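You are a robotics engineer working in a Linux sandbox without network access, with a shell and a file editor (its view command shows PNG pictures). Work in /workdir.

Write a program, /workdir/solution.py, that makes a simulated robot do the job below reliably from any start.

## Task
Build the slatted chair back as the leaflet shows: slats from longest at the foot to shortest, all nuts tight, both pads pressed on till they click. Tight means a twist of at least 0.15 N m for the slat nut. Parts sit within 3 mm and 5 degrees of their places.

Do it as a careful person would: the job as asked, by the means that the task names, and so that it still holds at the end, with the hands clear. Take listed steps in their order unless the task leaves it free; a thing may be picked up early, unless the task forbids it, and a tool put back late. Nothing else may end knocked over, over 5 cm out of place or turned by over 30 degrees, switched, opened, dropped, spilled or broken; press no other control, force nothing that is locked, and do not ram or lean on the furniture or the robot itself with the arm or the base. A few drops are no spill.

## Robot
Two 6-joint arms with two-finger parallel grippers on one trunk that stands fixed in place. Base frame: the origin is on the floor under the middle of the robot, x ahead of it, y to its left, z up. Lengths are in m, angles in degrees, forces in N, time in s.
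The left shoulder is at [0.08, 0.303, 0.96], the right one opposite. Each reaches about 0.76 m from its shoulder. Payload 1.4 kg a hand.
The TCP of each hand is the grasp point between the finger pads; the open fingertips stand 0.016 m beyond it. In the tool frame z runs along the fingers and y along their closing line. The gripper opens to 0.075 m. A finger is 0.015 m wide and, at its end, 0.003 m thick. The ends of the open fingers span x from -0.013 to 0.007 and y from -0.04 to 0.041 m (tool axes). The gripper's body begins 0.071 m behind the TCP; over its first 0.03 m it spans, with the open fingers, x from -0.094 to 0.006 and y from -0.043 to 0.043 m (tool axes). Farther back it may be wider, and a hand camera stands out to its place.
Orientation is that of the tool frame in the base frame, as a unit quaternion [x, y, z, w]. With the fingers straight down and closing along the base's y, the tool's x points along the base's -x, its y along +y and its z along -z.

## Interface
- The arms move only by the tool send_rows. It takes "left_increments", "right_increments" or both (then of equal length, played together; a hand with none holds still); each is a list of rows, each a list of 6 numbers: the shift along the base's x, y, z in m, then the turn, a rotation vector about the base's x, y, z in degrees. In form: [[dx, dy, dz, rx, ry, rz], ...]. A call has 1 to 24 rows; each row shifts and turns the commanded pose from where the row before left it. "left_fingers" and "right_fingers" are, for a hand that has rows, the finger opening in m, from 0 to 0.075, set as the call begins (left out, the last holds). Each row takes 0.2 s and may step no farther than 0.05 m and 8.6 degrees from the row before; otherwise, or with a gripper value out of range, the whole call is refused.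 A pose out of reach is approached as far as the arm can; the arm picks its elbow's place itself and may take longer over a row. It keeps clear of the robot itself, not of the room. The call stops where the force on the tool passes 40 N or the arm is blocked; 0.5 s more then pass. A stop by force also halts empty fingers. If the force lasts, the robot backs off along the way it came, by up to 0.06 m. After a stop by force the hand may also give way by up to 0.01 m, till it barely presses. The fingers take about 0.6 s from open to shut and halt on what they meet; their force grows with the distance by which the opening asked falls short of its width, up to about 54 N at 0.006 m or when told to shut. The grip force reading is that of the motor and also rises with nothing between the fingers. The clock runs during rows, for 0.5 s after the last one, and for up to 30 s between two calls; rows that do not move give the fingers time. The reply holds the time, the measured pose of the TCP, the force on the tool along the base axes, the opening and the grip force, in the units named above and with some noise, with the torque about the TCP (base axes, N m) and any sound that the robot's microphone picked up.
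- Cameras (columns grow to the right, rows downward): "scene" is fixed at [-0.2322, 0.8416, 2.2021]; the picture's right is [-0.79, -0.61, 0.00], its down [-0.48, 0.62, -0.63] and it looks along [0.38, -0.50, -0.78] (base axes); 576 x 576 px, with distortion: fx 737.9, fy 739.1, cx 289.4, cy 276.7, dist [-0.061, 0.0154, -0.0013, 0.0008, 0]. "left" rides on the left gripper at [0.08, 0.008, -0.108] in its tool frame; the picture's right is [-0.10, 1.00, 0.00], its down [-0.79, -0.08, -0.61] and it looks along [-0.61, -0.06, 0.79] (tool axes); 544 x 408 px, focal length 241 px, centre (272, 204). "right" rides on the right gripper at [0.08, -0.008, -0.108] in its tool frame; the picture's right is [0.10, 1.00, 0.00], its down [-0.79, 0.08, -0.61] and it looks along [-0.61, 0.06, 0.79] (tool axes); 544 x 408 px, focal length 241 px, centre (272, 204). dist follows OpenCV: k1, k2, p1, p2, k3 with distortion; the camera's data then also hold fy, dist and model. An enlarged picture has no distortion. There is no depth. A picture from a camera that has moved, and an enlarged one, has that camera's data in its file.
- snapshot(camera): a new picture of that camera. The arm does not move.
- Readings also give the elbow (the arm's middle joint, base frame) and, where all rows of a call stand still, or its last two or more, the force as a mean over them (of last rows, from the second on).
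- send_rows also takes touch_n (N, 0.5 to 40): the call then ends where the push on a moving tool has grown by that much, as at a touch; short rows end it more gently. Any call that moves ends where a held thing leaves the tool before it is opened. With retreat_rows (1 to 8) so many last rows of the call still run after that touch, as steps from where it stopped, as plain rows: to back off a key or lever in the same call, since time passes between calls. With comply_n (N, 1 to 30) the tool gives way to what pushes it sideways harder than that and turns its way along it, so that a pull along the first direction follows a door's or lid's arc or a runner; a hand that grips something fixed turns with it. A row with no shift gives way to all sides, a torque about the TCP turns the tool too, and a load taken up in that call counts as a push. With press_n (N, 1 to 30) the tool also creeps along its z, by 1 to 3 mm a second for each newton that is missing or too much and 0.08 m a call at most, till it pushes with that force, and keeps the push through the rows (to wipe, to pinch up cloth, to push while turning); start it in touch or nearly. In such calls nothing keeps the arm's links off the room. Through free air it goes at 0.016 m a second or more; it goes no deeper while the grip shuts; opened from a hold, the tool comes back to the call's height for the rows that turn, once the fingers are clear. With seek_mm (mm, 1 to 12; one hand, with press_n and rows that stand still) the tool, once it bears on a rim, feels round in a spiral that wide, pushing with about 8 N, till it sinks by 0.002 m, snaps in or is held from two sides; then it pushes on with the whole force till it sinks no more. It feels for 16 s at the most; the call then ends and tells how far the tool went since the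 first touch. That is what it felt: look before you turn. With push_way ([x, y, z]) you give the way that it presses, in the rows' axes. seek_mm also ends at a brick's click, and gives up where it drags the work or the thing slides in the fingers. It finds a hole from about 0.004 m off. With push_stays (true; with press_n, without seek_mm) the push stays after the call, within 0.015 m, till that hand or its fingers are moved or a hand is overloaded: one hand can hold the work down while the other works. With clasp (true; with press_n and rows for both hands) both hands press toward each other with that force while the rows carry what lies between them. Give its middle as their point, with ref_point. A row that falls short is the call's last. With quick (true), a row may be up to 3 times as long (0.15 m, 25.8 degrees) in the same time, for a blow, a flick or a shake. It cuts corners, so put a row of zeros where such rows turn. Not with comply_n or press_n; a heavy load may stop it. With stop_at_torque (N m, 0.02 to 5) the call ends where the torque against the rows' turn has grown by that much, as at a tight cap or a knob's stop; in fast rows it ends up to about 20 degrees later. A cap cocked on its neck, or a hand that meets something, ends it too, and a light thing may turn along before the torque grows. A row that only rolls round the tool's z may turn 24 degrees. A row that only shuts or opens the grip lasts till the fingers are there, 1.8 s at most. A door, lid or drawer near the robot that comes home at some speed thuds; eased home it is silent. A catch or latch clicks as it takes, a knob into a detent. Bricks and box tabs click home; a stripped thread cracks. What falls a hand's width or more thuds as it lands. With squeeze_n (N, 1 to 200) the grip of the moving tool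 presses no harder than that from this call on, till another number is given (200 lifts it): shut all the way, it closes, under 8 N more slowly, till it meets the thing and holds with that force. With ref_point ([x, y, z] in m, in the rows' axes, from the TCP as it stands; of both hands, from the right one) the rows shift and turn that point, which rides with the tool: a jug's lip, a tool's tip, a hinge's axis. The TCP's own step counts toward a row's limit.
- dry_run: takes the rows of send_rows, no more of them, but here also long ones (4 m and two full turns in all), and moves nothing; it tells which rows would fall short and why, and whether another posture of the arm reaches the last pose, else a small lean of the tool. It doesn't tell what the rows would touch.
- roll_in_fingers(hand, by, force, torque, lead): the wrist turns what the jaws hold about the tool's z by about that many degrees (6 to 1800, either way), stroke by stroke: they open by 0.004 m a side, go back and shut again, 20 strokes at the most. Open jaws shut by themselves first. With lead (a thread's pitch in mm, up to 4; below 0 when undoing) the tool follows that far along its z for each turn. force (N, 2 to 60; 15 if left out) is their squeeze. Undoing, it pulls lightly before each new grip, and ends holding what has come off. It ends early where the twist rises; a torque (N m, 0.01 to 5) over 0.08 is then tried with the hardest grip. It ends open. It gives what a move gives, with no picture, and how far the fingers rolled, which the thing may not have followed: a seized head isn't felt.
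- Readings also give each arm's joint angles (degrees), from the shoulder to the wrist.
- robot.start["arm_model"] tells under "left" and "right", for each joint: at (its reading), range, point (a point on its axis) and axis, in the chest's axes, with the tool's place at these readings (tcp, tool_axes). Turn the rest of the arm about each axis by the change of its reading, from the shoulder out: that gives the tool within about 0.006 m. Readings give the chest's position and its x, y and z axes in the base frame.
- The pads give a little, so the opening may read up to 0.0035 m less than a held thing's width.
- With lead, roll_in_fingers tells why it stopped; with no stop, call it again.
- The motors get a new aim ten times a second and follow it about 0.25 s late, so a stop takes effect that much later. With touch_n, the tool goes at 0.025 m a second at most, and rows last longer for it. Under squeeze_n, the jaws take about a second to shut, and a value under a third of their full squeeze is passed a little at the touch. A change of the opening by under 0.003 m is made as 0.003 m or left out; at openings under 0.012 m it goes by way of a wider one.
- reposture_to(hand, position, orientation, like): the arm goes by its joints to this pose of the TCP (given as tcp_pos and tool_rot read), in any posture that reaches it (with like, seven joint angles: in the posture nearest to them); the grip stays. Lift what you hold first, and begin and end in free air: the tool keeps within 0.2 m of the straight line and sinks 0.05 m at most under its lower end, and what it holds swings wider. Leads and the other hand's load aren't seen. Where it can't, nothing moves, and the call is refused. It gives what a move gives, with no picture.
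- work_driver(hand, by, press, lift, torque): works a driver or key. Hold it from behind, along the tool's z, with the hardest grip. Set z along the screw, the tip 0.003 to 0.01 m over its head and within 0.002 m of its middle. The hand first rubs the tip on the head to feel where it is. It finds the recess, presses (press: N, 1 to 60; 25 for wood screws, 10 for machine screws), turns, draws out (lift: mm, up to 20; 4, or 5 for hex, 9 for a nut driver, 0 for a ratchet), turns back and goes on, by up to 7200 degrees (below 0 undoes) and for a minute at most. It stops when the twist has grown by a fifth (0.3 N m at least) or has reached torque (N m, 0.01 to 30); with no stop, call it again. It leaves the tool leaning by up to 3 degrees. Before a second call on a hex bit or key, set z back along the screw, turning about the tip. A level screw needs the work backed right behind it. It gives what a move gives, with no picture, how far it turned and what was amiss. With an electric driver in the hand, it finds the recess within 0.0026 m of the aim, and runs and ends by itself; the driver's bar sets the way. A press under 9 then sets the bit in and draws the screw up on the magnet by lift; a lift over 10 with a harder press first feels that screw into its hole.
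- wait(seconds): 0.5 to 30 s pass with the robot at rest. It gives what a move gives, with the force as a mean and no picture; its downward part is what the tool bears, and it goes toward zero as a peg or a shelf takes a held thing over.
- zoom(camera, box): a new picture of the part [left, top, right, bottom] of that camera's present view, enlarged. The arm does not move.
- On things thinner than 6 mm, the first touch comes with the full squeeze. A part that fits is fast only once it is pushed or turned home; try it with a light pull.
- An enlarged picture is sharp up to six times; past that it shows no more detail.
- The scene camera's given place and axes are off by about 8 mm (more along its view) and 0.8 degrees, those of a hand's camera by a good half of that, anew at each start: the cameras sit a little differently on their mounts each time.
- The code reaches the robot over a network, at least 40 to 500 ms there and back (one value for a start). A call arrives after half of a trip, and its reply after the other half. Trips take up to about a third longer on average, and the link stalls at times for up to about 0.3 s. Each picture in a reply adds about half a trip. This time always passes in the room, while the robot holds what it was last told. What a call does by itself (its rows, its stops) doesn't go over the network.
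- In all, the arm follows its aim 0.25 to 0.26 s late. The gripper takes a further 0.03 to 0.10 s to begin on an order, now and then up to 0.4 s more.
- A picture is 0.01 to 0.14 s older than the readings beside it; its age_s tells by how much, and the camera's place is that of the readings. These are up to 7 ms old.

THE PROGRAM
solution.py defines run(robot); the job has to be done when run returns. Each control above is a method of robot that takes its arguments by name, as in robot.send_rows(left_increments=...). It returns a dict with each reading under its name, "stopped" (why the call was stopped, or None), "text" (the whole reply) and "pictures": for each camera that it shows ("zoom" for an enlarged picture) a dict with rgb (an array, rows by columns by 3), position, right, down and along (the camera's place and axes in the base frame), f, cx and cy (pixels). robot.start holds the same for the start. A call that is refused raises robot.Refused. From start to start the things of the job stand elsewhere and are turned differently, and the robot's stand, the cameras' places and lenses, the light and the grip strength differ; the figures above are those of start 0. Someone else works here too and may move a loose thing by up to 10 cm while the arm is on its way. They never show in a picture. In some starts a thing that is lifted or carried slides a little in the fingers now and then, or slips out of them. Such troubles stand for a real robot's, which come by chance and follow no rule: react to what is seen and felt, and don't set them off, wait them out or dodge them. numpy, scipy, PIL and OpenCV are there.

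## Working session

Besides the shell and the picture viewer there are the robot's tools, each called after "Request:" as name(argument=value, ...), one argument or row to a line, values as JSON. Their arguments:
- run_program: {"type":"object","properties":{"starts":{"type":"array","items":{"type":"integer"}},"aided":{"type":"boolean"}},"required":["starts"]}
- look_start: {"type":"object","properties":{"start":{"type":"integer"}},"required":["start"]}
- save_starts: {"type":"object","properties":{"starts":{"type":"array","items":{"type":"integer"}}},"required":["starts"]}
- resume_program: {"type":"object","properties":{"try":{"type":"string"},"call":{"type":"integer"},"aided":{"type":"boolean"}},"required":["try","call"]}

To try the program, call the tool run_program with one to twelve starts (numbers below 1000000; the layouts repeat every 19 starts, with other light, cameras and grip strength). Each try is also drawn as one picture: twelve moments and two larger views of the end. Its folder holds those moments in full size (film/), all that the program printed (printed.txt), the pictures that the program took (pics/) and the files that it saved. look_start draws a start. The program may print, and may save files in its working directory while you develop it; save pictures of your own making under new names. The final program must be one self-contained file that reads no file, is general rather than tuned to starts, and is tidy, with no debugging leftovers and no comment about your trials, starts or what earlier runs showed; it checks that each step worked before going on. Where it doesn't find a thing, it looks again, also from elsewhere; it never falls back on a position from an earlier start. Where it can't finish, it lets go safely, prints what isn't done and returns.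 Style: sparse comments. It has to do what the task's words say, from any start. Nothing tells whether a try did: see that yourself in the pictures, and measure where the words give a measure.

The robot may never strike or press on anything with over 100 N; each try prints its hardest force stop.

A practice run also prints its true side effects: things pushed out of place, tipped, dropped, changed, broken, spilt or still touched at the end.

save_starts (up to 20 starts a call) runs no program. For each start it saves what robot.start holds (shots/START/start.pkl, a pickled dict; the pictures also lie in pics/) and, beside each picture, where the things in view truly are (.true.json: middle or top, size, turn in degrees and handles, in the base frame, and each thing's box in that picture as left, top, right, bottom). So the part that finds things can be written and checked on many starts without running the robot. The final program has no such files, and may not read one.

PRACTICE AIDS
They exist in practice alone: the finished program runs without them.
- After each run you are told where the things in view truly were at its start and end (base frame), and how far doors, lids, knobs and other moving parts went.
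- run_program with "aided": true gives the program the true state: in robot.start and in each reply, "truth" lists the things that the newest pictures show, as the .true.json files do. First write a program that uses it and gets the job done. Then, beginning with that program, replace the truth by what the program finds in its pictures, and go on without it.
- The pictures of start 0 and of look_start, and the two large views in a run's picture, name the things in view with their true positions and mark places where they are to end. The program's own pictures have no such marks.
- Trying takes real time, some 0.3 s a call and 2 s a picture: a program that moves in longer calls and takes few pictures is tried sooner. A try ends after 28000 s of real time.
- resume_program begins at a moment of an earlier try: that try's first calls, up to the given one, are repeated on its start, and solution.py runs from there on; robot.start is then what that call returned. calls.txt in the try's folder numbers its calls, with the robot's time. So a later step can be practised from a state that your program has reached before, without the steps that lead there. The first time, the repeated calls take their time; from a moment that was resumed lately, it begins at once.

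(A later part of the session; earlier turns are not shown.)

Request:
run_program(
  starts=[88,89,90,91,92,93,94,95,96,97,102,103],
  aided=false,
)

```text
start 88: the program ran to its end; ended at 2729 s after 1596 calls; force stops 0; side effects: none; picture: runs/049_start88/film.png
truly, at the start (base frame, m): backrest spine middle [0.395, -0.072, 0.764], turned -90.0 degrees; rubber buffer middle [0.312, -0.371, 0.746], turned 12.0 degrees; extra long slat middle [0.395, 0.163, 0.778], turned -90.0 degrees; rubber buffer middle [0.346, -0.312, 0.746], turned 100.0 degrees; long slat middle [0.395, 0.373, 0.774], turned -90.0 degrees; rubber buffer middle [0.352, -0.433, 0.752], turned 17.0 degrees; medium slat middle [0.395, 0.303, 0.772], turned -90.0 degrees; rubber buffer middle [0.395, -0.503, 0.755], turned -90.0 degrees; short slat middle [0.395, 0.233, 0.769], turned -90.0 degrees; slat nut middle [0.458, -0.311, 0.762], turned -90.0 degrees; slat nut middle [0.458, -0.375, 0.762], turned -90.0 degrees; slat nut middle [0.458, -0.439, 0.762], turned -90.0 degrees; slat nut middle [0.458, -0.503, 0.762], turned -90.0 degrees; lumbar pad middle [0.532, -0.347, 0.763], turned 0.0 degrees; lumbar pad middle [0.532, -0.467, 0.763], turned 0.0 degrees; slat board middle [0.395, 0.268, 0.753], turned -90.0 degrees
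truly, at the end (base frame, m): backrest spine middle [0.35, -0.073, 0.764], turned -91.0 degrees; rubber buffer middle [0.349, -0.144, 0.762], turned 89.0 degrees; extra long slat middle [0.352, 0.016, 0.785], turned -90.0 degrees; rubber buffer middle [0.352, 0.016, 0.762], turned 89.0 degrees; long slat middle [0.35, -0.064, 0.781], turned -91.0 degrees; rubber buffer middle [0.348, -0.224, 0.762], turned 90.0 degrees; medium slat middle [0.349, -0.144, 0.779], turned -91.0 degrees; short slat middle [0.348, -0.224, 0.776], turned -90.0 degrees; slat nut middle [0.348, -0.224, 0.783], turned -91.0 degrees; slat nut middle [0.351, 0.016, 0.783], turned -44.0 degrees; slat nut middle [0.349, -0.144, 0.783], turned -47.0 degrees; slat nut middle [0.35, -0.064, 0.783], turned -1.0 degrees; lumbar pad middle [0.427, 0.015, 0.803], turned 91.0 degrees; lumbar pad middle [0.277, 0.016, 0.803], turned 88.0 degrees; buffer board middle [0.47, -0.407, 0.751], turned -90.0 degrees; slat board middle [0.395, 0.268, 0.753], turned -90.0 degrees
Trying again: the buffer does not go on.

start 89: the program ran to its end; ended at 3087 s after 1902 calls; force stops 0; side effects: none; picture: runs/049_start89/film.png
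truly, at the start (base frame, m): backrest spine middle [0.395, -0.001, 0.764], turned -90.0 degrees; rubber buffer middle [0.301, -0.223, 0.746], turned 164.0 degrees; extra long slat middle [0.395, 0.234, 0.778], turned -90.0 degrees; rubber buffer middle [0.356, -0.29, 0.753], turned 132.0 degrees; long slat middle [0.395, 0.444, 0.774], turned -90.0 degrees; rubber buffer middle [0.297, -0.422, 0.746], turned 150.0 degrees; medium slat middle [0.395, 0.374, 0.772], turned -90.0 degrees; rubber buffer middle [0.348, -0.355, 0.751], turned -66.0 degrees; short slat middle [0.395, 0.304, 0.769], turned -90.0 degrees; slat nut middle [0.458, -0.24, 0.762], turned -90.0 degrees; slat nut middle [0.458, -0.304, 0.762], turned -90.0 degrees; slat nut middle [0.458, -0.368, 0.762], turned -90.0 degrees; slat nut middle [0.458, -0.432, 0.762], turned -90.0 degrees; lumbar pad middle [0.532, -0.276, 0.763], turned 0.0 degrees; lumbar pad middle [0.532, -0.396, 0.763], turned 0.0 degrees; slat board middle [0.395, 0.339, 0.753], turned -90.0 degrees
truly, at the end (base frame, m): backrest spine middle [0.338, -0.005, 0.764], turned -90.0 degrees; rubber buffer middle [0.338, 0.083, 0.762], turned -90.0 degrees; extra long slat middle [0.338, 0.083, 0.785], turned -90.0 degrees; rubber buffer middle [0.338, -0.157, 0.762], turned 90.0 degrees; long slat middle [0.338, 0.004, 0.781], turned -90.0 degrees; rubber buffer middle [0.338, 0.003, 0.762], turned -89.0 degrees; medium slat middle [0.339, -0.076, 0.779], turned -90.0 degrees; rubber buffer middle [0.339, -0.077, 0.762], turned -90.0 degrees; short slat middle [0.339, -0.156, 0.776], turned -90.0 degrees; slat nut middle [0.338, -0.077, 0.783], turned -45.0 degrees; slat nut middle [0.338, -0.157, 0.783], turned 1.0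 degrees; slat nut middle [0.338, 0.003, 0.783], turned -44.0 degrees; slat nut middle [0.338, 0.083, 0.783], turned 1.0 degrees; lumbar pad middle [0.413, 0.084, 0.803], turned 91.0 degrees; lumbar pad middle [0.263, 0.083, 0.803], turned 89.0 degrees; slat board middle [0.395, 0.339, 0.753], turned -90.0 degrees
Trying again: the short slat does not sit on its seat.
Trying again: the short slat does not go on.
Trying again: the short slat does not go on.

start 90: the program ran to its end; ended at 2188 s after 1577 calls; force stops 1, the hardest at 40 N; side effects: none; picture: runs/049_start90/film.png
truly, at the start (base frame, m): backrest spine middle [0.428, 0.103, 0.764], turned -88.0 degrees; rubber buffer middle [0.373, -0.228, 0.746], turned 125.0 degrees; extra long slat middle [0.431, 0.34, 0.778], turned -90.0 degrees; rubber buffer middle [0.419, -0.187, 0.755], turned -44.0 degrees; long slat middle [0.431, 0.55, 0.774], turned -90.0 degrees; rubber buffer middle [0.373, -0.132, 0.746], turned -49.0 degrees; medium slat middle [0.431, 0.48, 0.772], turned -90.0 degrees; rubber buffer middle [0.349, -0.322, 0.746], turned 16.0 degrees; short slat middle [0.431, 0.41, 0.769], turned -90.0 degrees; slat nut middle [0.494, -0.134, 0.762], turned -90.0 degrees; slat nut middle [0.494, -0.198, 0.762], turned -90.0 degrees; slat nut middle [0.494, -0.262, 0.762], turned -90.0 degrees; slat nut middle [0.494, -0.326, 0.762], turned -90.0 degrees; lumbar pad middle [0.588, -0.138, 0.763], turned -138.0 degrees; lumbar pad middle [0.568, -0.29, 0.763], turned 0.0 degrees; buffer board middle [0.506, -0.23, 0.751], turned -90.0 degrees
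truly, at the end (base frame, m): backrest spine middle [0.331, 0.097, 0.764], turned -90.0 degrees; rubber buffer middle [0.332, -0.054, 0.762], turned 90.0 degrees; extra long slat middle [0.331, 0.186, 0.785], turned -90.0 degrees; rubber buffer middle [0.331, 0.026, 0.762], turned 91.0 degrees; long slat middle [0.331, 0.106, 0.781], turned -89.0 degrees; rubber buffer middle [0.331, 0.106, 0.762], turned -89.0 degrees; medium slat middle [0.332, 0.026, 0.779], turned -90.0 degrees; rubber buffer middle [0.331, 0.186, 0.762], turned 89.0 degrees; short slat middle [0.331, -0.054, 0.776], turned -90.0 degrees; slat nut middle [0.331, 0.106, 0.783], turned -90.0 degrees; slat nut middle [0.331, 0.026, 0.783], turned -45.0 degrees; slat nut middle [0.331, -0.054, 0.783], turned -45.0 degrees; slat nut middle [0.331, 0.186, 0.783], turned -62.0 degrees; lumbar pad middle [0.406, 0.186, 0.803], turned -90.0 degrees; lumbar pad middle [0.256, 0.186, 0.803], turned -90.0 degrees; slat board middle [0.43, 0.445, 0.753], turned -90.0 degrees
Trying again: the left arm was stopped on its way.
Trying again: the right arm was stopped on its way.
Trying again: the pad slipped out of the left hand.

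start 91: the program ran to its end; ended at 2715 s after 1651 calls; force stops 0; side effects: none; picture: runs/049_start91/film.png
truly, at the start (base frame, m): backrest spine middle [0.394, -0.003, 0.764], turned -91.0 degrees; rubber buffer middle [0.304, -0.24, 0.746], turned 46.0 degrees; extra long slat middle [0.395, 0.234, 0.778], turned -90.0 degrees; rubber buffer middle [0.362, -0.318, 0.754], turned 87.0 degrees; long slat middle [0.395, 0.444, 0.774], turned -90.0 degrees; rubber buffer middle [0.305, -0.377, 0.746], turned -165.0 degrees; medium slat middle [0.395, 0.374, 0.772], turned -90.0 degrees; rubber buffer middle [0.339, -0.435, 0.746], turned 100.0 degrees; short slat middle [0.395, 0.304, 0.769], turned -90.0 degrees; slat nut middle [0.458, -0.24, 0.762], turned -90.0 degrees; slat nut middle [0.458, -0.304, 0.762], turned -90.0 degrees; slat nut middle [0.458, -0.368, 0.762], turned -90.0 degrees; slat nut middle [0.438, -0.468, 0.751], turned 125.0 degrees; lumbar pad middle [0.532, -0.276, 0.763], turned 0.0 degrees; lumbar pad middle [0.532, -0.396, 0.763], turned 0.0 degrees; slat board middle [0.395, 0.339, 0.753], turned -90.0 degrees
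truly, at the end (base frame, m): backrest spine middle [0.339, -0.005, 0.764], turned -91.0 degrees; extra long slat middle [0.341, 0.084, 0.785], turned -90.0 degrees; rubber buffer middle [0.336, -0.156, 0.762], turned 89.0 degrees; long slat middle [0.339, 0.004, 0.781], turned -91.0 degrees; rubber buffer middle [0.338, -0.076, 0.762], turned -91.0 degrees; medium slat middle [0.338, -0.076, 0.779], turned -91.0 degrees; rubber buffer middle [0.339, 0.003, 0.762], turned 89.0 degrees; short slat middle [0.337, -0.156, 0.776], turned -91.0 degrees; slat nut middle [0.338, -0.076, 0.783], turned -47.0 degrees; slat nut middle [0.339, 0.004, 0.783], turned -44.0 degrees; slat nut middle [0.341, 0.084, 0.783], turned -46.0 degrees; slat nut middle [0.336, -0.156, 0.783], turned -90.0 degrees; lumbar pad middle [0.416, 0.083, 0.803], turned -89.0 degrees; lumbar pad middle [0.266, 0.084, 0.803], turned 87.0 degrees; slat board middle [0.395, 0.339, 0.753], turned -90.0 degrees; buffer board middle [0.47, -0.336, 0.751], turned -90.0 degrees
Trying again: the fingers did not close on the buffer.
Trying again: the buffer is not where it was.
Trying again: the buffer is not where it was.

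start 92: the program ran to its end; ended at 2286 s after 1612 calls; force stops 0; side effects: none; picture: runs/049_start92/film.png
truly, at the start (base frame, m): backrest spine middle [0.466, 0.069, 0.764], turned -90.0 degrees; rubber buffer middle [0.368, -0.223, 0.746], turned -120.0 degrees; extra long slat middle [0.466, 0.304, 0.778], turned -90.0 degrees; rubber buffer middle [0.384, -0.315, 0.746], turned 93.0 degrees; long slat middle [0.466, 0.514, 0.774], turned -90.0 degrees; rubber buffer middle [0.477, -0.196, 0.755], turned 38.0 degrees; medium slat middle [0.466, 0.444, 0.772], turned -90.0 degrees; rubber buffer middle [0.446, -0.346, 0.755], turned 52.0 degrees; short slat middle [0.466, 0.374, 0.769], turned -90.0 degrees; slat nut middle [0.529, -0.169, 0.762], turned -90.0 degrees; slat nut middle [0.529, -0.233, 0.762], turned -90.0 degrees; slat nut middle [0.529, -0.297, 0.762], turned -90.0 degrees; slat nut middle [0.529, -0.361, 0.762], turned -90.0 degrees; lumbar pad middle [0.603, -0.205, 0.763], turned 0.0 degrees; lumbar pad middle [0.603, -0.325, 0.763], turned 0.0 degrees; slat board middle [0.466, 0.409, 0.753], turned -90.0 degrees
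truly, at the end (base frame, m): backrest spine middle [0.346, 0.065, 0.764], turned -90.0 degrees; rubber buffer middle [0.346, -0.006, 0.762], turned -90.0 degrees; extra long slat middle [0.347, 0.154, 0.785], turned -90.0 degrees; long slat middle [0.346, 0.074, 0.781], turned -90.0 degrees; rubber buffer middle [0.346, -0.086, 0.762], turned 89.0 degrees; medium slat middle [0.346, -0.006, 0.779], turned -90.0 degrees; rubber buffer middle [0.347, 0.074, 0.762], turned 90.0 degrees; short slat middle [0.346, -0.086, 0.776], turned -90.0 degrees; slat nut middle [0.346, -0.086, 0.783], turned -41.0 degrees; slat nut middle [0.346, -0.006, 0.783], turned -46.0 degrees; slat nut middle [0.347, 0.154, 0.783], turned -46.0 degrees; slat nut middle [0.346, 0.074, 0.783], turned -44.0 degrees; lumbar pad middle [0.422, 0.154, 0.803], turned -90.0 degrees; lumbar pad middle [0.272, 0.154, 0.803], turned 89.0 degrees; slat board middle [0.466, 0.409, 0.753], turned -90.0 degrees

start 93: the program ran to its end; ended at 1998 s after 1458 calls; force stops 0; side effects: none; picture: runs/049_start93/film.png
truly, at the start (base frame, m): backrest spine middle [0.431, -0.037, 0.764], turned -90.0 degrees; rubber buffer middle [0.383, -0.37, 0.751], turned -39.0 degrees; extra long slat middle [0.431, 0.198, 0.778], turned -90.0 degrees; rubber buffer middle [0.373, -0.286, 0.746], turned -142.0 degrees; long slat middle [0.431, 0.408, 0.774], turned -90.0 degrees; rubber buffer middle [0.352, -0.438, 0.746], turned 54.0 degrees; medium slat middle [0.431, 0.338, 0.772], turned -90.0 degrees; rubber buffer middle [0.431, -0.467, 0.755], turned -90.0 degrees; short slat middle [0.431, 0.268, 0.769], turned -90.0 degrees; slat nut middle [0.494, -0.275, 0.762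], turned -90.0 degrees; slat nut middle [0.494, -0.339, 0.762], turned -90.0 degrees; slat nut middle [0.494, -0.403, 0.762], turned -90.0 degrees; slat nut middle [0.494, -0.467, 0.762], turned -90.0 degrees; lumbar pad middle [0.568, -0.311, 0.763], turned 0.0 degrees; lumbar pad middle [0.568, -0.431, 0.763], turned 0.0 degrees; slat board middle [0.431, 0.303, 0.753], turned -90.0 degrees
truly, at the end (base frame, m): backrest spine middle [0.347, -0.039, 0.764], turned -91.0 degrees; rubber buffer middle [0.347, -0.111, 0.762], turned -91.0 degrees; extra long slat middle [0.349, 0.05, 0.785], turned -90.0 degrees; rubber buffer middle [0.349, 0.049, 0.762], turned -90.0 degrees; long slat middle [0.348, -0.03, 0.781], turned -90.0 degrees; rubber buffer middle [0.346, -0.191, 0.762], turned 89.0 degrees; medium slat middle [0.347, -0.11, 0.779], turned -91.0 degrees; rubber buffer middle [0.347, -0.031, 0.762], turned -90.0 degrees; short slat middle [0.346, -0.191, 0.776], turned 90.0 degrees; slat nut middle [0.346, -0.191, 0.783], turned -90.0 degrees; slat nut middle [0.348, -0.031, 0.783], turned -45.0 degrees; slat nut middle [0.347, -0.111, 0.783], turned -46.0 degrees; slat nut middle [0.349, 0.049, 0.783], turned -1.0 degrees; lumbar pad middle [0.424, 0.049, 0.803], turned 90.0 degrees; lumbar pad middle [0.274, 0.05, 0.803], turned -91.0 degrees; slat board middle [0.431, 0.303, 0.753], turned -90.0 degrees

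start 94: the program ran to its end; ended at 3517 s after 1992 calls; force stops 0; side effects: none; picture: runs/049_start94/film.png
truly, at the start (base frame, m): backrest spine middle [0.466, -0.001, 0.764], turned -90.0 degrees; rubber buffer middle [0.366, -0.258, 0.746], turned 112.0 degrees; extra long slat middle [0.466, 0.234, 0.778], turned -90.0 degrees; rubber buffer middle [0.449, -0.279, 0.755], turned 180.0 degrees; long slat middle [0.466, 0.444, 0.774], turned -90.0 degrees; rubber buffer middle [0.385, -0.365, 0.746], turned 61.0 degrees; medium slat middle [0.466, 0.374, 0.772], turned -90.0 degrees; rubber buffer middle [0.46, -0.393, 0.755], turned 135.0 degrees; short slat middle [0.466, 0.304, 0.769], turned -90.0 degrees; slat nut middle [0.529, -0.24, 0.762], turned -90.0 degrees; slat nut middle [0.529, -0.304, 0.762], turned -90.0 degrees; slat nut middle [0.515, -0.358, 0.757], turned 72.0 degrees; slat nut middle [0.485, -0.455, 0.756], turned 89.0 degrees; lumbar pad middle [0.603, -0.276, 0.763], turned 0.0 degrees; lumbar pad middle [0.603, -0.396, 0.763], turned 0.0 degrees; slat board middle [0.466, 0.339, 0.753], turned -90.0 degrees
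truly, at the end (base frame, m): backrest spine middle [0.358, 0.0, 0.764], turned -91.0 degrees; extra long slat middle [0.359, 0.089, 0.785], turned -90.0 degrees; rubber buffer middle [0.357, -0.071, 0.762], turned -90.0 degrees; long slat middle [0.358, 0.009, 0.781], turned -90.0 degrees; rubber buffer middle [0.358, 0.008, 0.762], turned 90.0 degrees; medium slat middle [0.357, -0.071, 0.779], turned -90.0 degrees; rubber buffer middle [0.357, -0.152, 0.762], turned 90.0 degrees; short slat middle [0.357, -0.151, 0.776], turned -90.0 degrees; slat nut middle [0.356, -0.152, 0.783], turned -58.0 degrees; slat nut middle [0.358, 0.008, 0.783], turned -46.0 degrees; slat nut middle [0.359, 0.088, 0.783], turned 135.0 degrees; slat nut middle [0.357, -0.072, 0.783], turned 135.0 degrees; lumbar pad middle [0.434, 0.089, 0.803], turned 90.0 degrees; lumbar pad middle [0.284, 0.089, 0.803], turned -90.0 degrees; slat board middle [0.466, 0.339, 0.753], turned -90.0 degrees; buffer board middle [0.541, -0.336, 0.751], turned -90.0 degrees
Trying again: the buffer does not go on.
Trying again: the buffer does not go on.
Trying again: the buffer does not go on.

start 95: the program ran to its end; ended at 2240 s after 1496 calls; force stops 0; side effects: none; picture: runs/049_start95/film.png
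truly, at the start (base frame, m): backrest spine middle [0.431, -0.107, 0.764], turned -90.0 degrees; rubber buffer middle [0.367, -0.435, 0.746], turned -90.0 degrees; extra long slat middle [0.431, 0.128, 0.778], turned -90.0 degrees; rubber buffer middle [0.357, -0.541, 0.746], turned -58.0 degrees; long slat middle [0.431, 0.338, 0.774], turned -90.0 degrees; rubber buffer middle [0.431, -0.474, 0.755], turned -90.0 degrees; medium slat middle [0.431, 0.268, 0.772], turned -90.0 degrees; rubber buffer middle [0.35, -0.339, 0.746], turned 82.0 degrees; short slat middle [0.431, 0.198, 0.769], turned -90.0 degrees; slat nut middle [0.494, -0.346, 0.762], turned -90.0 degrees; slat nut middle [0.494, -0.41, 0.762], turned -90.0 degrees; slat nut middle [0.494, -0.474, 0.762], turned -90.0 degrees; slat nut middle [0.494, -0.538, 0.762], turned -90.0 degrees; lumbar pad middle [0.568, -0.382, 0.763], turned 0.0 degrees; lumbar pad middle [0.568, -0.502, 0.763], turned 0.0 degrees; slat board middle [0.431, 0.233, 0.753], turned -90.0 degrees
truly, at the end (base frame, m): backrest spine middle [0.351, -0.109, 0.764], turned -91.0 degrees; rubber buffer middle [0.35, -0.181, 0.762], turned -91.0 degrees; extra long slat middle [0.354, -0.021, 0.785], turned -90.0 degrees; rubber buffer middle [0.354, -0.021, 0.762], turned 89.0 degrees; long slat middle [0.352, -0.101, 0.781], turned -92.0 degrees; rubber buffer middle [0.348, -0.261, 0.762], turned -92.0 degrees; medium slat middle [0.35, -0.181, 0.779], turned 89.0 degrees; rubber buffer middle [0.351, -0.101, 0.762], turned 89.0 degrees; short slat middle [0.348, -0.26, 0.776], turned -91.0 degrees; slat nut middle [0.35, -0.181, 0.783], turned -47.0 degrees; slat nut middle [0.354, -0.021, 0.783], turned -47.0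 degrees; slat nut middle [0.352, -0.101, 0.783], turned -48.0 degrees; slat nut middle [0.348, -0.261, 0.783], turned -93.0 degrees; lumbar pad middle [0.429, -0.021, 0.803], turned -88.0 degrees; lumbar pad middle [0.279, -0.021, 0.803], turned -92.0 degrees; buffer board middle [0.505, -0.443, 0.751], turned -90.0 degrees

start 96: the program ran to its end; ended at 7456 s after 2117 calls; force stops 0; side effects: none; picture: runs/049_start96/film.png
truly, at the start (base frame, m): backrest spine middle [0.325, 0.001, 0.764], turned -92.0 degrees; rubber buffer middle [0.233, -0.436, 0.746], turned -80.0 degrees; extra long slat middle [0.325, 0.234, 0.778], turned -90.0 degrees; rubber buffer middle [0.239, -0.327, 0.746], turned 45.0 degrees; long slat middle [0.325, 0.444, 0.774], turned -90.0 degrees; rubber buffer middle [0.34, -0.405, 0.755], turned -128.0 degrees; medium slat middle [0.325, 0.374, 0.772], turned -90.0 degrees; rubber buffer middle [0.227, -0.218, 0.746], turned 89.0 degrees; short slat middle [0.325, 0.304, 0.769], turned -90.0 degrees; slat nut middle [0.388, -0.24, 0.762], turned -90.0 degrees; slat nut middle [0.388, -0.304, 0.762], turned -90.0 degrees; slat nut middle [0.388, -0.368, 0.762], turned -90.0 degrees; slat nut middle [0.38, -0.458, 0.756], turned -121.0 degrees; lumbar pad middle [0.462, -0.276, 0.763], turned 0.0 degrees; lumbar pad middle [0.462, -0.396, 0.763], turned 0.0 degrees; buffer board middle [0.4, -0.336, 0.751], turned -90.0 degrees
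truly, at the end (base frame, m): backrest spine middle [0.325, 0.001, 0.764], turned -92.0 degrees; rubber buffer middle [0.181, -0.478, 0.746], turned -69.0 degrees; extra long slat middle [0.325, 0.234, 0.778], turned -90.0 degrees; rubber buffer middle [0.325, 0.009, 0.762], turned 88.0 degrees; long slat middle [0.325, 0.444, 0.774], turned -90.0 degrees; rubber buffer middle [0.322, -0.071, 0.762], turned -92.0 degrees; medium slat middle [0.325, 0.374, 0.772], turned -90.0 degrees; rubber buffer middle [0.329, 0.089, 0.762], turned -92.0 degrees; short slat middle [0.325, 0.304, 0.769], turned -90.0 degrees; slat nut middle [0.388, -0.24, 0.762], turned -90.0 degrees; slat nut middle [0.388, -0.304, 0.762], turned -90.0 degrees; slat nut middle [0.388, -0.368, 0.762], turned -90.0 degrees; slat nut middle [0.38, -0.458, 0.756], turned -121.0 degrees; lumbar pad middle [0.462, -0.276, 0.763], turned 0.0 degrees; lumbar pad middle [0.462, -0.396, 0.763], turned 0.0 degrees; slat board middle [0.325, 0.339, 0.753], turned -90.0 degrees
Trying again: the fingers did not close on the buffer.
Trying again: the buffer is not where it was.
Trying again: the buffer is not where it was.
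Trying again: the buffer is not where it was.
Trying again: there is no way to take the buffer.
Trying again: the buffer is not where it was.
Trying again: the buffer is not where it was.
Trying again: the buffer is not where it was.
Trying again: no buffer is to be seen within reach.
Trying again: the buffer is not where it was.
Trying again: the buffer is not where it was.
FAILED Trouble('it went wrong too often')

start 97: the program ran to its end; ended at 2384 s after 1601 calls; force stops 0; side effects: none; picture: runs/049_start97/film.png
truly, at the start (base frame, m): backrest spine middle [0.466, 0.069, 0.764], turned -90.0 degrees; rubber buffer middle [0.381, -0.166, 0.746], turned 170.0 degrees; extra long slat middle [0.466, 0.304, 0.778], turned -90.0 degrees; rubber buffer middle [0.379, -0.327, 0.746], turned -31.0 degrees; long slat middle [0.466, 0.514, 0.774], turned -90.0 degrees; rubber buffer middle [0.437, -0.223, 0.755], turned -124.0 degrees; medium slat middle [0.466, 0.444, 0.772], turned -90.0 degrees; rubber buffer middle [0.466, -0.361, 0.755], turned -90.0 degrees; short slat middle [0.466, 0.374, 0.769], turned -90.0 degrees; slat nut middle [0.529, -0.169, 0.762], turned -90.0 degrees; slat nut middle [0.529, -0.233, 0.762], turned -90.0 degrees; slat nut middle [0.529, -0.297, 0.762], turned -90.0 degrees; slat nut middle [0.506, -0.401, 0.749], turned 179.0 degrees; lumbar pad middle [0.615, -0.197, 0.763], turned 27.0 degrees; lumbar pad middle [0.603, -0.325, 0.763], turned 0.0 degrees; slat board middle [0.466, 0.409, 0.753], turned -90.0 degrees
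truly, at the end (base frame, m): backrest spine middle [0.341, 0.064, 0.764], turned -89.0 degrees; rubber buffer middle [0.343, -0.088, 0.762], turned 91.0 degrees; extra long slat middle [0.34, 0.152, 0.785], turned -88.0 degrees; long slat middle [0.341, 0.073, 0.781], turned -89.0 degrees; rubber buffer middle [0.342, -0.008, 0.762], turned -89.0 degrees; medium slat middle [0.342, -0.007, 0.779], turned -89.0 degrees; rubber buffer middle [0.341, 0.072, 0.762], turned -89.0 degrees; short slat middle [0.343, -0.087, 0.776], turned -89.0 degrees; slat nut middle [0.342, -0.008, 0.783], turned -59.0 degrees; slat nut middle [0.34, 0.152, 0.783], turned -60.0 degrees; slat nut middle [0.341, 0.072, 0.783], turned -46.0 degrees; slat nut middle [0.343, -0.088, 0.783], turned -44.0 degrees; lumbar pad middle [0.415, 0.154, 0.803], turned 92.0 degrees; lumbar pad middle [0.265, 0.15, 0.803], turned 90.0 degrees; slat board middle [0.466, 0.409, 0.753], turned -90.0 degrees

start 102: the program ran to its end; ended at 138 s after 63 calls; force stops 0; side effects: none; picture: runs/049_start102/film.png
truly, at the start (base frame, m): backrest spine middle [0.358, 0.11, 0.764], turned -94.0 degrees; rubber buffer middle [0.36, -0.216, 0.755], turned -167.0 degrees; extra long slat middle [0.36, 0.34, 0.778], turned -90.0 degrees; rubber buffer middle [0.266, -0.237, 0.746], turned -170.0 degrees; long slat middle [0.36, 0.55, 0.774], turned -90.0 degrees; rubber buffer middle [0.3, -0.166, 0.746], turned 155.0 degrees; medium slat middle [0.36, 0.48, 0.772], turned -90.0 degrees; rubber buffer middle [0.36, -0.326, 0.755], turned -90.0 degrees; short slat middle [0.36, 0.41, 0.769], turned -90.0 degrees; slat nut middle [0.423, -0.134, 0.762], turned -90.0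 degrees; slat nut middle [0.406, -0.185, 0.756], turned -141.0 degrees; slat nut middle [0.423, -0.262, 0.762], turned -90.0 degrees; slat nut middle [0.423, -0.326, 0.762], turned -90.0 degrees; lumbar pad middle [0.497, -0.17, 0.763], turned 0.0 degrees; lumbar pad middle [0.497, -0.29, 0.763], turned 0.0 degrees; buffer board middle [0.435, -0.23, 0.751], turned -90.0 degrees
truly, at the end (base frame, m): backrest spine middle [0.358, 0.11, 0.764], turned -94.0 degrees; rubber buffer middle [0.36, -0.216, 0.755], turned -167.0 degrees; extra long slat middle [0.36, 0.34, 0.778], turned -90.0 degrees; rubber buffer middle [0.266, -0.237, 0.746], turned -170.0 degrees; long slat middle [0.36, 0.55, 0.774], turned -90.0 degrees; rubber buffer middle [0.3, -0.166, 0.746], turned 155.0 degrees; medium slat middle [0.36, 0.48, 0.772], turned -90.0 degrees; rubber buffer middle [0.36, -0.326, 0.755], turned -90.0 degrees; short slat middle [0.36, 0.41, 0.769], turned -90.0 degrees; slat nut middle [0.423, -0.134, 0.762], turned -90.0 degrees; slat nut middle [0.406, -0.185, 0.756], turned -141.0 degrees; slat nut middle [0.423, -0.262, 0.762], turned -90.0 degrees; slat nut middle [0.423, -0.326, 0.762], turned -90.0 degrees; lumbar pad middle [0.497, -0.17, 0.763], turned 0.0 degrees; lumbar pad middle [0.497, -0.29, 0.763], turned 0.0 degrees; slat board middle [0.36, 0.445, 0.753], turned -90.0 degrees
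Trying again: the left arm was stopped on its way.
Trying again: the left arm was stopped on its way.
Trying again: the left arm was stopped on its way.
Trying again: the robot refused: it found no way there; nothing moved.
Trying again: the robot refused: it found no way there; nothing moved.
Trying again: the robot refused: it found no way there; nothing moved.
Trying again: the robot refused: it found no way there; nothing moved.
Trying again: the robot refused: it found no way there; nothing moved.
Trying again: the robot refused: it found no way there; nothing moved.
Trying again: the robot refused: it found no way there; nothing moved.
FAILED Trouble('it went wrong too often')

start 103: the program ran to its end; ended at 10583 s after 3074 calls; force stops 0; side effects: none; picture: runs/049_start103/film.png
truly, at the start (base frame, m): backrest spine middle [0.466, -0.001, 0.764], turned -90.0 degrees; rubber buffer middle [0.384, -0.369, 0.746], turned -140.0 degrees; extra long slat middle [0.466, 0.234, 0.778], turned -90.0 degrees; rubber buffer middle [0.387, -0.224, 0.746], turned -52.0 degrees; long slat middle [0.466, 0.444, 0.774], turned -90.0 degrees; rubber buffer middle [0.367, -0.302, 0.746], turned 42.0 degrees; medium slat middle [0.466, 0.374, 0.772], turned -90.0 degrees; rubber buffer middle [0.405, -0.436, 0.746], turned 47.0 degrees; short slat middle [0.466, 0.304, 0.769], turned -90.0 degrees; slat nut middle [0.529, -0.24, 0.762], turned -90.0 degrees; slat nut middle [0.529, -0.304, 0.762], turned -90.0 degrees; slat nut middle [0.529, -0.368, 0.762], turned -90.0 degrees; slat nut middle [0.529, -0.432, 0.762], turned -90.0 degrees; lumbar pad middle [0.603, -0.276, 0.763], turned 0.0 degrees; lumbar pad middle [0.603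, -0.396, 0.763], turned 0.0 degrees; slat board middle [0.466, 0.339, 0.753], turned -90.0 degrees
truly, at the end (base frame, m): backrest spine middle [0.354, 0.0, 0.764], turned -91.0 degrees; extra long slat middle [0.355, 0.088, 0.785], turned -91.0 degrees; rubber buffer middle [0.354, 0.008, 0.762], turned -90.0 degrees; long slat middle [0.355, 0.008, 0.781], turned -91.0 degrees; rubber buffer middle [0.352, -0.152, 0.762], turned 90.0 degrees; medium slat middle [0.354, -0.072, 0.779], turned -91.0 degrees; rubber buffer middle [0.353, -0.072, 0.762], turned 89.0 degrees; short slat middle [0.353, -0.152, 0.776], turned -90.0 degrees; slat nut middle [0.355, 0.008, 0.783], turned -91.0 degrees; slat nut middle [0.354, -0.072, 0.783], turned -45.0 degrees; slat nut middle [0.483, -0.363, 0.756], turned -105.0 degrees; slat nut middle [0.356, 0.088, 0.783], turned -41.0 degrees; lumbar pad middle [0.603, -0.276, 0.763], turned 0.0 degrees; lumbar pad middle [0.603, -0.396, 0.763], turned 0.0 degrees; slat board middle [0.466, 0.339, 0.753], turned -90.0 degrees; buffer board middle [0.541, -0.336, 0.751], turned -90.0 degrees
Trying again: the fingers did not close on the buffer.
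Trying again: the nut slipped out of the right hand.
Trying again: no nut is to be seen within reach.
Trying again: no nut is to be seen within reach.
Trying again: no nut is to be seen within reach.
Trying again: no nut is to be seen within reach.
Trying again: no nut is to be seen within reach.
Trying again: no nut is to be seen within reach.
Trying again: no nut is to be seen within reach.
Trying again: no nut is to be seen within reach.
Trying again: no nut is to be seen within reach.
Trying again: no nut is to be seen within reach.
FAILED Trouble('it went wrong too often')
```

```bash
cd /workdir; ls; ls runs | tail -15; cat runs/049_start102/printed.txt | head -60 | cut -c1-220
```

```text
dev
pics
reg
runs
shots
solution.py
src
src_031
src_032
src_033
src_035
src_039
src_040
src_043
src_047
src_049
start0
tmp
047_start86
047_start87
048_start77
049_start102
049_start103
049_start88
049_start89
049_start90
049_start91
049_start92
049_start93
049_start94
049_start95
049_start96
049_start97
Trying again: the left arm was stopped on its way.
Trying again: the left arm was stopped on its way.
Trying again: the left arm was stopped on its way.
Trying again: the robot refused: it found no way there; nothing moved.
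Trying again: the robot refused: it found no way there; nothing moved.
Trying again: the robot refused: it found no way there; nothing moved.
Trying again: the robot refused: it found no way there; nothing moved.
Trying again: the robot refused: it found no way there; nothing moved.
Trying again: the robot refused: it found no way there; nothing moved.
Trying again: the robot refused: it found no way there; nothing moved.
FAILED Trouble('it went wrong too often')
```

```bash
cd /workdir; cat src/d_arm.py
```

```text
class Trouble(Exception):
    """A step did not work."""


class Chain:
    """The arm as its motors read it."""

    def __init__(self, start, hand):
        model, chest = start['arm_model'][hand], np.round(start['chest position'], 3)
        self.used = [j for j, axis in enumerate(model['axis']) if np.any(axis)]
        self.at = np.radians(model['at'])[self.used]
        self.low, self.high = np.radians(model['range'])[self.used].T
        self.point = np.array(model['point'])[self.used] + chest
        self.axis = unit(np.array(model['axis'])[self.used])
        self.tool = pose(Rotation.from_matrix(np.array(model['tool_axes']).T).as_matrix(), model['tcp'] + chest)

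    def forward(self, q, jacobian=False):
        R, t, points, axes = np.eye(3), np.zeros(3), [], []
        for p, a, angle in zip(self.point, self.axis, q - self.at):
            points.append(R @ p + t)
            axes.append(R @ a)
            R = R @ rot(a * angle)
            t = points[-1] - R @ p
        T = pose(R, t) @ self.tool
        return (T, np.c_[np.cross(axes, T[:3, 3] - points), axes].T) if jacobian else T

    def solve(self, T, q):
        for k in range(20):
            F, J = self.forward(q, True)
            e = gap(T, F)
            if np.abs(e).max() < 1e-6:
                return q
            d = J.T @ np.linalg.solve(J @ J.T + 1e-7 * np.eye(6), e)
            q = q + d * min(1, .6 / np.abs(d).max())
            if q[2] < 20 * DEG and k > 4:
                break
            q[2] = max(q[2], 20 * DEG)
        return None


class Arm:
    """One arm with its camera: where it truly is, and how to get it somewhere in spite of its friction."""
    BASE, JOINTS, MOUNT, SLACK = (slice(k, k + 6) for k in range(0, 24, 6))
    USUAL = np.r_[np.zeros(18), np.array([.12, 0, 0, 0, .12, .12]) * DEG]
    SPREAD = np.r_[[8 * MM] * 3, [1 * DEG] * 3, [2.5 * DEG] * 6, [5 * MM] * 3, [.6 * DEG] * 3,
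                   np.array([.06, .02, .02, .03, .06, .06]) * DEG]
    GRAIN = np.repeat([1e-4, 1e-2], 3)

    def __init__(self, link, name):
        self.link, self.name, self.chain = link, name, Chain(link.reply, name)
        self.side = 1 if name == 'left' else -1
        self.mount = shift(80, 8 * self.side, -108) @ turn(z=5.6 * self.side) @ turn(y=-37.74) @ turn(z=90)
        self.eye, self.eye_doubt = self.mount.copy(), 8
        self.errors, self.wood = self.USUAL.copy(), np.array([-.25, -.07, 5.])
        self.q, self.aim, self.owed = self.chain.at.copy(), self.chain.at.copy(), np.zeros(6)
        self.play, self.way = np.zeros(6), np.zeros(6)
        self.bias, self.lag = np.zeros(6), np.array([.27, 1.1, .6, .55, .55, .5]) * DEG
        self.doubt = np.tile(np.diag([.3, .25]) ** 2, (6, 1, 1))
        self.kick = np.full((2, 6), .2 * DEG)
        self.held = self.grip = self.first_grip = None
        self.astray = True
        self.read(link.reply)

    def read(self, reply):
        def value(key):
            return np.array(reply[f'{self.name}_{key}'])
        q = np.radians(value('joint angles'))[self.chain.used]
        F, J = self.chain.forward(q, True)
        W = np.repeat([.1 * MM, .05 * DEG], 3) ** -2.
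        miss = gap(pose(Rotation.from_quat(value('tool_rot')).as_matrix(), value('tcp_pos')), F)
        q += np.linalg.solve((J.T * W) @ J + np.eye(6) / (.06 * DEG) ** 2, J.T @ (W * miss))
        self.q, self.play = q, np.clip(self.play + (q - self.q) / (.12 * DEG), -1, 1)
        self.width = float(value('gripper_width')) / MM
        self.force = np.array(reply.get(f'{self.name}_mean force', value('ft_force')))
        self.torque = value('torque')[2]

    def camera(self, q=None, play=None, errors=None):
        q, play = (self.q, self.play) if q is None else (q, play)
        x = self.errors if errors is None else errors
        flange = self.chain.forward(q + x[self.JOINTS] - x[self.SLACK] * play)
        return nudge(np.eye(4), x[self.BASE]) @ flange @ self.mount @ nudge(np.eye(4), x[self.MOUNT])

    def tool(self, q=None):
        return self.camera(q, self.play) @ inv(self.eye)

    def joints(self, T, near=None, margin=0):
        """The motor angles that truly put the tool at T; None if it is out of reach."""
        x, chain = self.errors, self.chain
        flange = inv(nudge(np.eye(4), x[self.BASE])) @ T @ self.eye @ inv(self.mount @ nudge(np.eye(4), x[self.MOUNT]))
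        offset = x[self.JOINTS] - x[self.SLACK] * self.play
        if near is None:
            dx, dy = (flange @ shift(z=-200))[:2, 3] - chain.point[0, :2]
            swing = np.arctan2(dy, dx) / DEG
            roll = (heading(flange @ turn(y=180)) - swing + 180) % 360 - 180
            if abs(roll) > 135 or np.hypot(dx, dy) > .6:
                return None
            near = np.radians([-swing * self.side, 45, 75, 60, 90, roll * self.side])
        q = chain.solve(flange, near + offset)
        if q is None:
            return None
        q -= offset
        x, y, z = (chain.forward(q) @ shift(-38, 0, -86))[:3, 3]
        from_trunk = norm(np.maximum([x - .11, abs(y) - .41, z - .865], 0)) / MM
        low = np.maximum(chain.low / DEG + 1.5, [-90, -24, 27, -90, 0, -180])
        high = np.minimum(chain.high / DEG - 1.5, 154)
        room = np.minimum(q / DEG - low, high - q / DEG) / [1, 1, 2, 1, 1, 1]
        return q if room.min() > margin and from_trunk > 130 + 2 * margin else None

    def effort(self, T, margin):
        """How awkward it is to hold the tool at T."""
        q = self.joints(T, margin=margin) if -.48 < T[2, 0] < .3 and abs(T[2, 1]) < .35 else None
        return np.inf if q is None else (q[5] / (130 * DEG)) ** 2 + (max(0, 55 - q[2] / DEG) / 25) ** 2

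    def blind(self, T):
        """By how much the trunk is in the camera's way with the tool at T."""
        x, y, z = move(T, np.outer([1, .75, .5], self.eye[:3, 3])).T
        return max(0, np.min([.175 - x, .42 - np.abs(y), .87 - z], 0).max()) / MM

    def picture(self, call, **arguments):
        pictures = self.link.ask(call, camera=self.name, **arguments)['pictures']
        return View(pictures['zoom' if call == 'zoom' else self.name], self)

    def snapshot(self):
        view = self.picture('snapshot')
        self.wood = view.wood
        return view

    def zoom(self, wide, point, radius):
        P = move(inv(self.camera()), point)
        half = wide.size * np.clip(radius * MM * wide.f / max(P[2], .02) / wide.size[1], 1 / 12, 1 / 2.5)
        middle = np.clip(wide.project(P), half, wide.size - half)
        return self.picture('zoom', box=[int(v) for v in np.r_[middle - half, middle + half]])

    def look(self, point, radius):
        wide = self.snapshot()
        return [wide, self.zoom(wide, point, radius)]

    def send(self, aims, fingers=None, **options):
        aims = np.clip(aims, self.chain.low + DEG, self.chain.high - DEG)
        frames = [self.chain.forward(q) for q in [self.aim, *aims]]
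        # The robot rounds each row; what that leaves over is carried on, so that the aim does not drift.
        sums = self.owed + np.cumsum([gap(B, A) / np.repeat([1, DEG], 3) for A, B in itertools.pairwise(frames)], 0)
        rounded = np.round(sums / self.GRAIN) * self.GRAIN
        rows, self.owed = np.diff(rounded, axis=0, prepend=0).tolist(), sums[-1] - rounded[-1]
        if fingers is not None:
            options[f'{self.name}_fingers'] = float(np.clip(fingers * MM, 0, .075))
        reply = self.link.call('send_rows', **{f'{self.name}_increments': rows}, **options)
        arrived = not reply['stopped'] and 'out of reach' not in reply['text']
        self.aim = aims[-1] if arrived else self.q + self.bias
        self.astray |= not arrived
        if 'now the measured one' in reply['text']:
            for arm in self.link.arms:
                arm.aim, arm.astray = arm.q, True
        return arrived

    def rest(self, rows=3, **options):
        return self.send([self.aim] * rows, **options)

    def steps(self, a, b, mm):
        e = gap(self.chain.forward(b), self.chain.forward(a))
        size = max(norm(e[:3]) / MM, norm(e[3:]) / DEG * 5, np.abs(b - a).max() / DEG * 3.5)
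        n = max(1, int(np.ceil(size / mm)))
        return [a + (b - a) * (k + 1) / n for k in range(n)]

    def follow(self, path, speed=38, still=3, free=True, wait=0, **options):
        """Run through the joint angles of path, aiming beyond them by as much as friction holds each joint back."""
        aims, last = [self.aim] + [self.q + self.bias] * wait, self.q
        for q in path:
            moving = np.abs(q - last) > .03 * DEG
            self.way = np.where(moving, np.sign(q - last), self.way)
            ahead = self.bias + self.lag * self.way * np.where(moving, 1, .6)
            if np.abs(last + ahead - aims[-1]).max() > .6 * DEG:
                aims += self.steps(aims[-1], last + ahead, 38)
            aims += self.steps(aims[-1], q + ahead, speed)
            before, last = last, q
        aims = aims[1:] + aims[-1:] * still
        if not all(self.send(part, **options) for part in np.array_split(aims, (len(aims) + 23) // 24)):
            return False
        if free and still > 1 and not self.astray:
            self.learn(before)
        return True

    def learn(self, before):
        """Update each joint's friction and sag from where it came to rest."""
        for j in np.where((self.q - before) * self.way > .1 * DEG)[0]:
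            h, P = np.array([1, self.way[j]]), self.doubt[j] + np.diag([.04, .015]) ** 2
            miss, variance = self.aim[j] - self.q[j] - self.bias[j] - self.lag[j] * self.way[j], h @ P @ h + .2 ** 2
            gain = P @ h / variance * ((miss / DEG) ** 2 < 9 * variance)
            self.doubt[j] = P - np.outer(gain, h @ P)
            self.bias[j] = np.clip(self.bias[j] + gain[0] * miss, -.45 * DEG, .45 * DEG)
            self.lag[j] = np.clip(self.lag[j] + gain[1] * miss, .1 * DEG, 3 * DEG)

    def reset(self):
        """Give the robot a known aim again; only in free air."""
        aim, like = self.q + self.bias, np.zeros(7)
        T, like[self.chain.used] = self.chain.forward(aim), aim / DEG
        self.link.call('reposture_to', hand=self.name, position=T[:3, 3].tolist(), like=like.tolist(),
                       orientation=Rotation.from_matrix(T[:3, :3]).as_quat().tolist())
        self.aim, self.astray = aim, False

    def line(self, start, T):
        """Joint angles along the straight line from the angles start to the pose T."""
        end = self.joints(T)
        if end is None:
            raise Trouble(f'the {self.name} hand does not reach')
        first, path = self.tool(start), []
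        n = int(max(norm(T[:3, 3] - first[:3, 3]) / .075, np.abs(end - start).max() / (21 * DEG))) + 1
        for t in np.arange(1, n) / n:
            q = start + t * (end - start)
            straight = self.joints(pose(self.tool(q)[:3, :3], first[:3, 3] + t * (T - first)[:3, 3]), q)
            path.append(q if straight is None else straight)
        return path + [end]

    def go(self, *poses, **options):
        path = [self.q]
        for T in poses:
            path += self.line(path[-1], T)
        return self.follow(path[1:], **options)

    def jacobian(self, grip):
        here = self.tool() @ grip
        return np.array([gap(self.tool(self.q + 1e-3 * d) @ grip, here) for d in np.eye(6)]).T / 1e-3

    def pulse(self, step, start):
        """Turn joints by less than friction allows in a steady move, with a brief pull."""
        way, before, centre = np.sign(step), self.q, np.r_[start[:3], self.q[3:]] + self.bias
        j = (way > 0).astype(int), np.arange(6)
        self.way = np.zeros(6)
        self.send([centre + way * (self.lag + self.kick[j]) + 2.5 * step, centre])
        short = way * (step - self.q + before)
        self.kick[j] = np.minimum(self.kick[j] + np.clip(short, -.15 * DEG, .2 * DEG), 1.2 * DEG)

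    def land(self, T, grip, beyond=3, within=.22):
        """Aim with the wrist, then lower the point grip of the tool through T with the shoulder alone."""
        start = self.q
        for tolerance in within + np.linspace(0, .28, 10):
            e, J = gap(T, self.tool() @ grip), self.jacobian(grip)
            miss, step = e - J[:, 1] * e[2] / J[2, 1], np.zeros(6)
            square = abs(miss[5]) < 4 * within * DEG
            if (square and norm(miss[:2]) < tolerance * MM) or np.abs(self.q - start)[3:5].max() > 3 * DEG:
                break
            axes, joints = ([0, 1, 2], [1, 3, 4]) if square else ([0, 1, 2, 5], [1, 3, 4, 5])
            step[joints] = np.linalg.solve(J[np.ix_(axes, joints)], e[axes])
            step[1] = 0
            self.pulse(np.clip(step, -.8 * DEG, .8 * DEG) * (np.abs(step) > .04 * DEG), start)
        self.way = np.zeros(6)
        self.follow([self.q + np.eye(6)[1] * (e[2] - beyond * MM) / J[2, 1]], speed=2.5, still=2, free=False)

    def sink(self, T, grip, within, newtons):
        """Lower the point grip of the tool with the shoulder until it is within so many mm of T or bears down."""
        last = np.inf
        for _ in range(7):
            short = (self.tool() @ grip - T)[2, 3]
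            if short < within * MM or self.force[2] > newtons:
                break
            at_rest, last = last - short < .5 * MM, short
            self.send([self.aim - np.eye(6)[1] * at_rest * .7 * short / self.jacobian(grip)[2, 1]] * 3)

    def settle(self, T, within):
        """Make up for what the last move fell short of the tool pose T."""
        if norm((self.tool() - T)[:3, 3]) > 1.5 * within * MM:
            self.land(T, np.eye(4), 0, within)
        self.sink(T, np.eye(4), 1.5 * within, 6)

    def press(self, newtons, until_click=False):
        """Push straight down, harder and harder, until the hand bears with this force."""
        while self.force[2] < newtons and not (until_click and self.link.clicks):
            deeper = self.joints(shift(z=-np.clip(newtons - self.force[2], 4, 9)) @ self.tool(self.aim), self.aim)
            if deeper is None or (self.tool() - self.tool(deeper))[2, 3] > .12:
                return
            if not self.send(self.steps(self.aim, deeper, 4.6) + [deeper] * 2):
                raise Trouble(f'the {self.name} arm was stopped while it pressed')


class Link:
    """Passes calls to the robot, keeps the arms' readings fresh and listens for clicks."""

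    def __init__(self, robot):
        self.robot, self.reply, self.clicks = robot, robot.start, 0
        self.arms = [Arm(self, name) for name in ('left', 'right')]

    def ask(self, name, **arguments):
        try:
            reply = getattr(self.robot, name)(**arguments)
        except self.robot.Refused as refusal:
            raise Trouble(f'the robot refused: {refusal}') from refusal
        self.clicks += len(re.findall('heard:.*(snap|click)', reply['text']))
        return reply

    def call(self, name, **arguments):
        self.reply = self.ask(name, **arguments)
        for arm in self.arms:
            arm.read(self.reply)
        return self.reply
```

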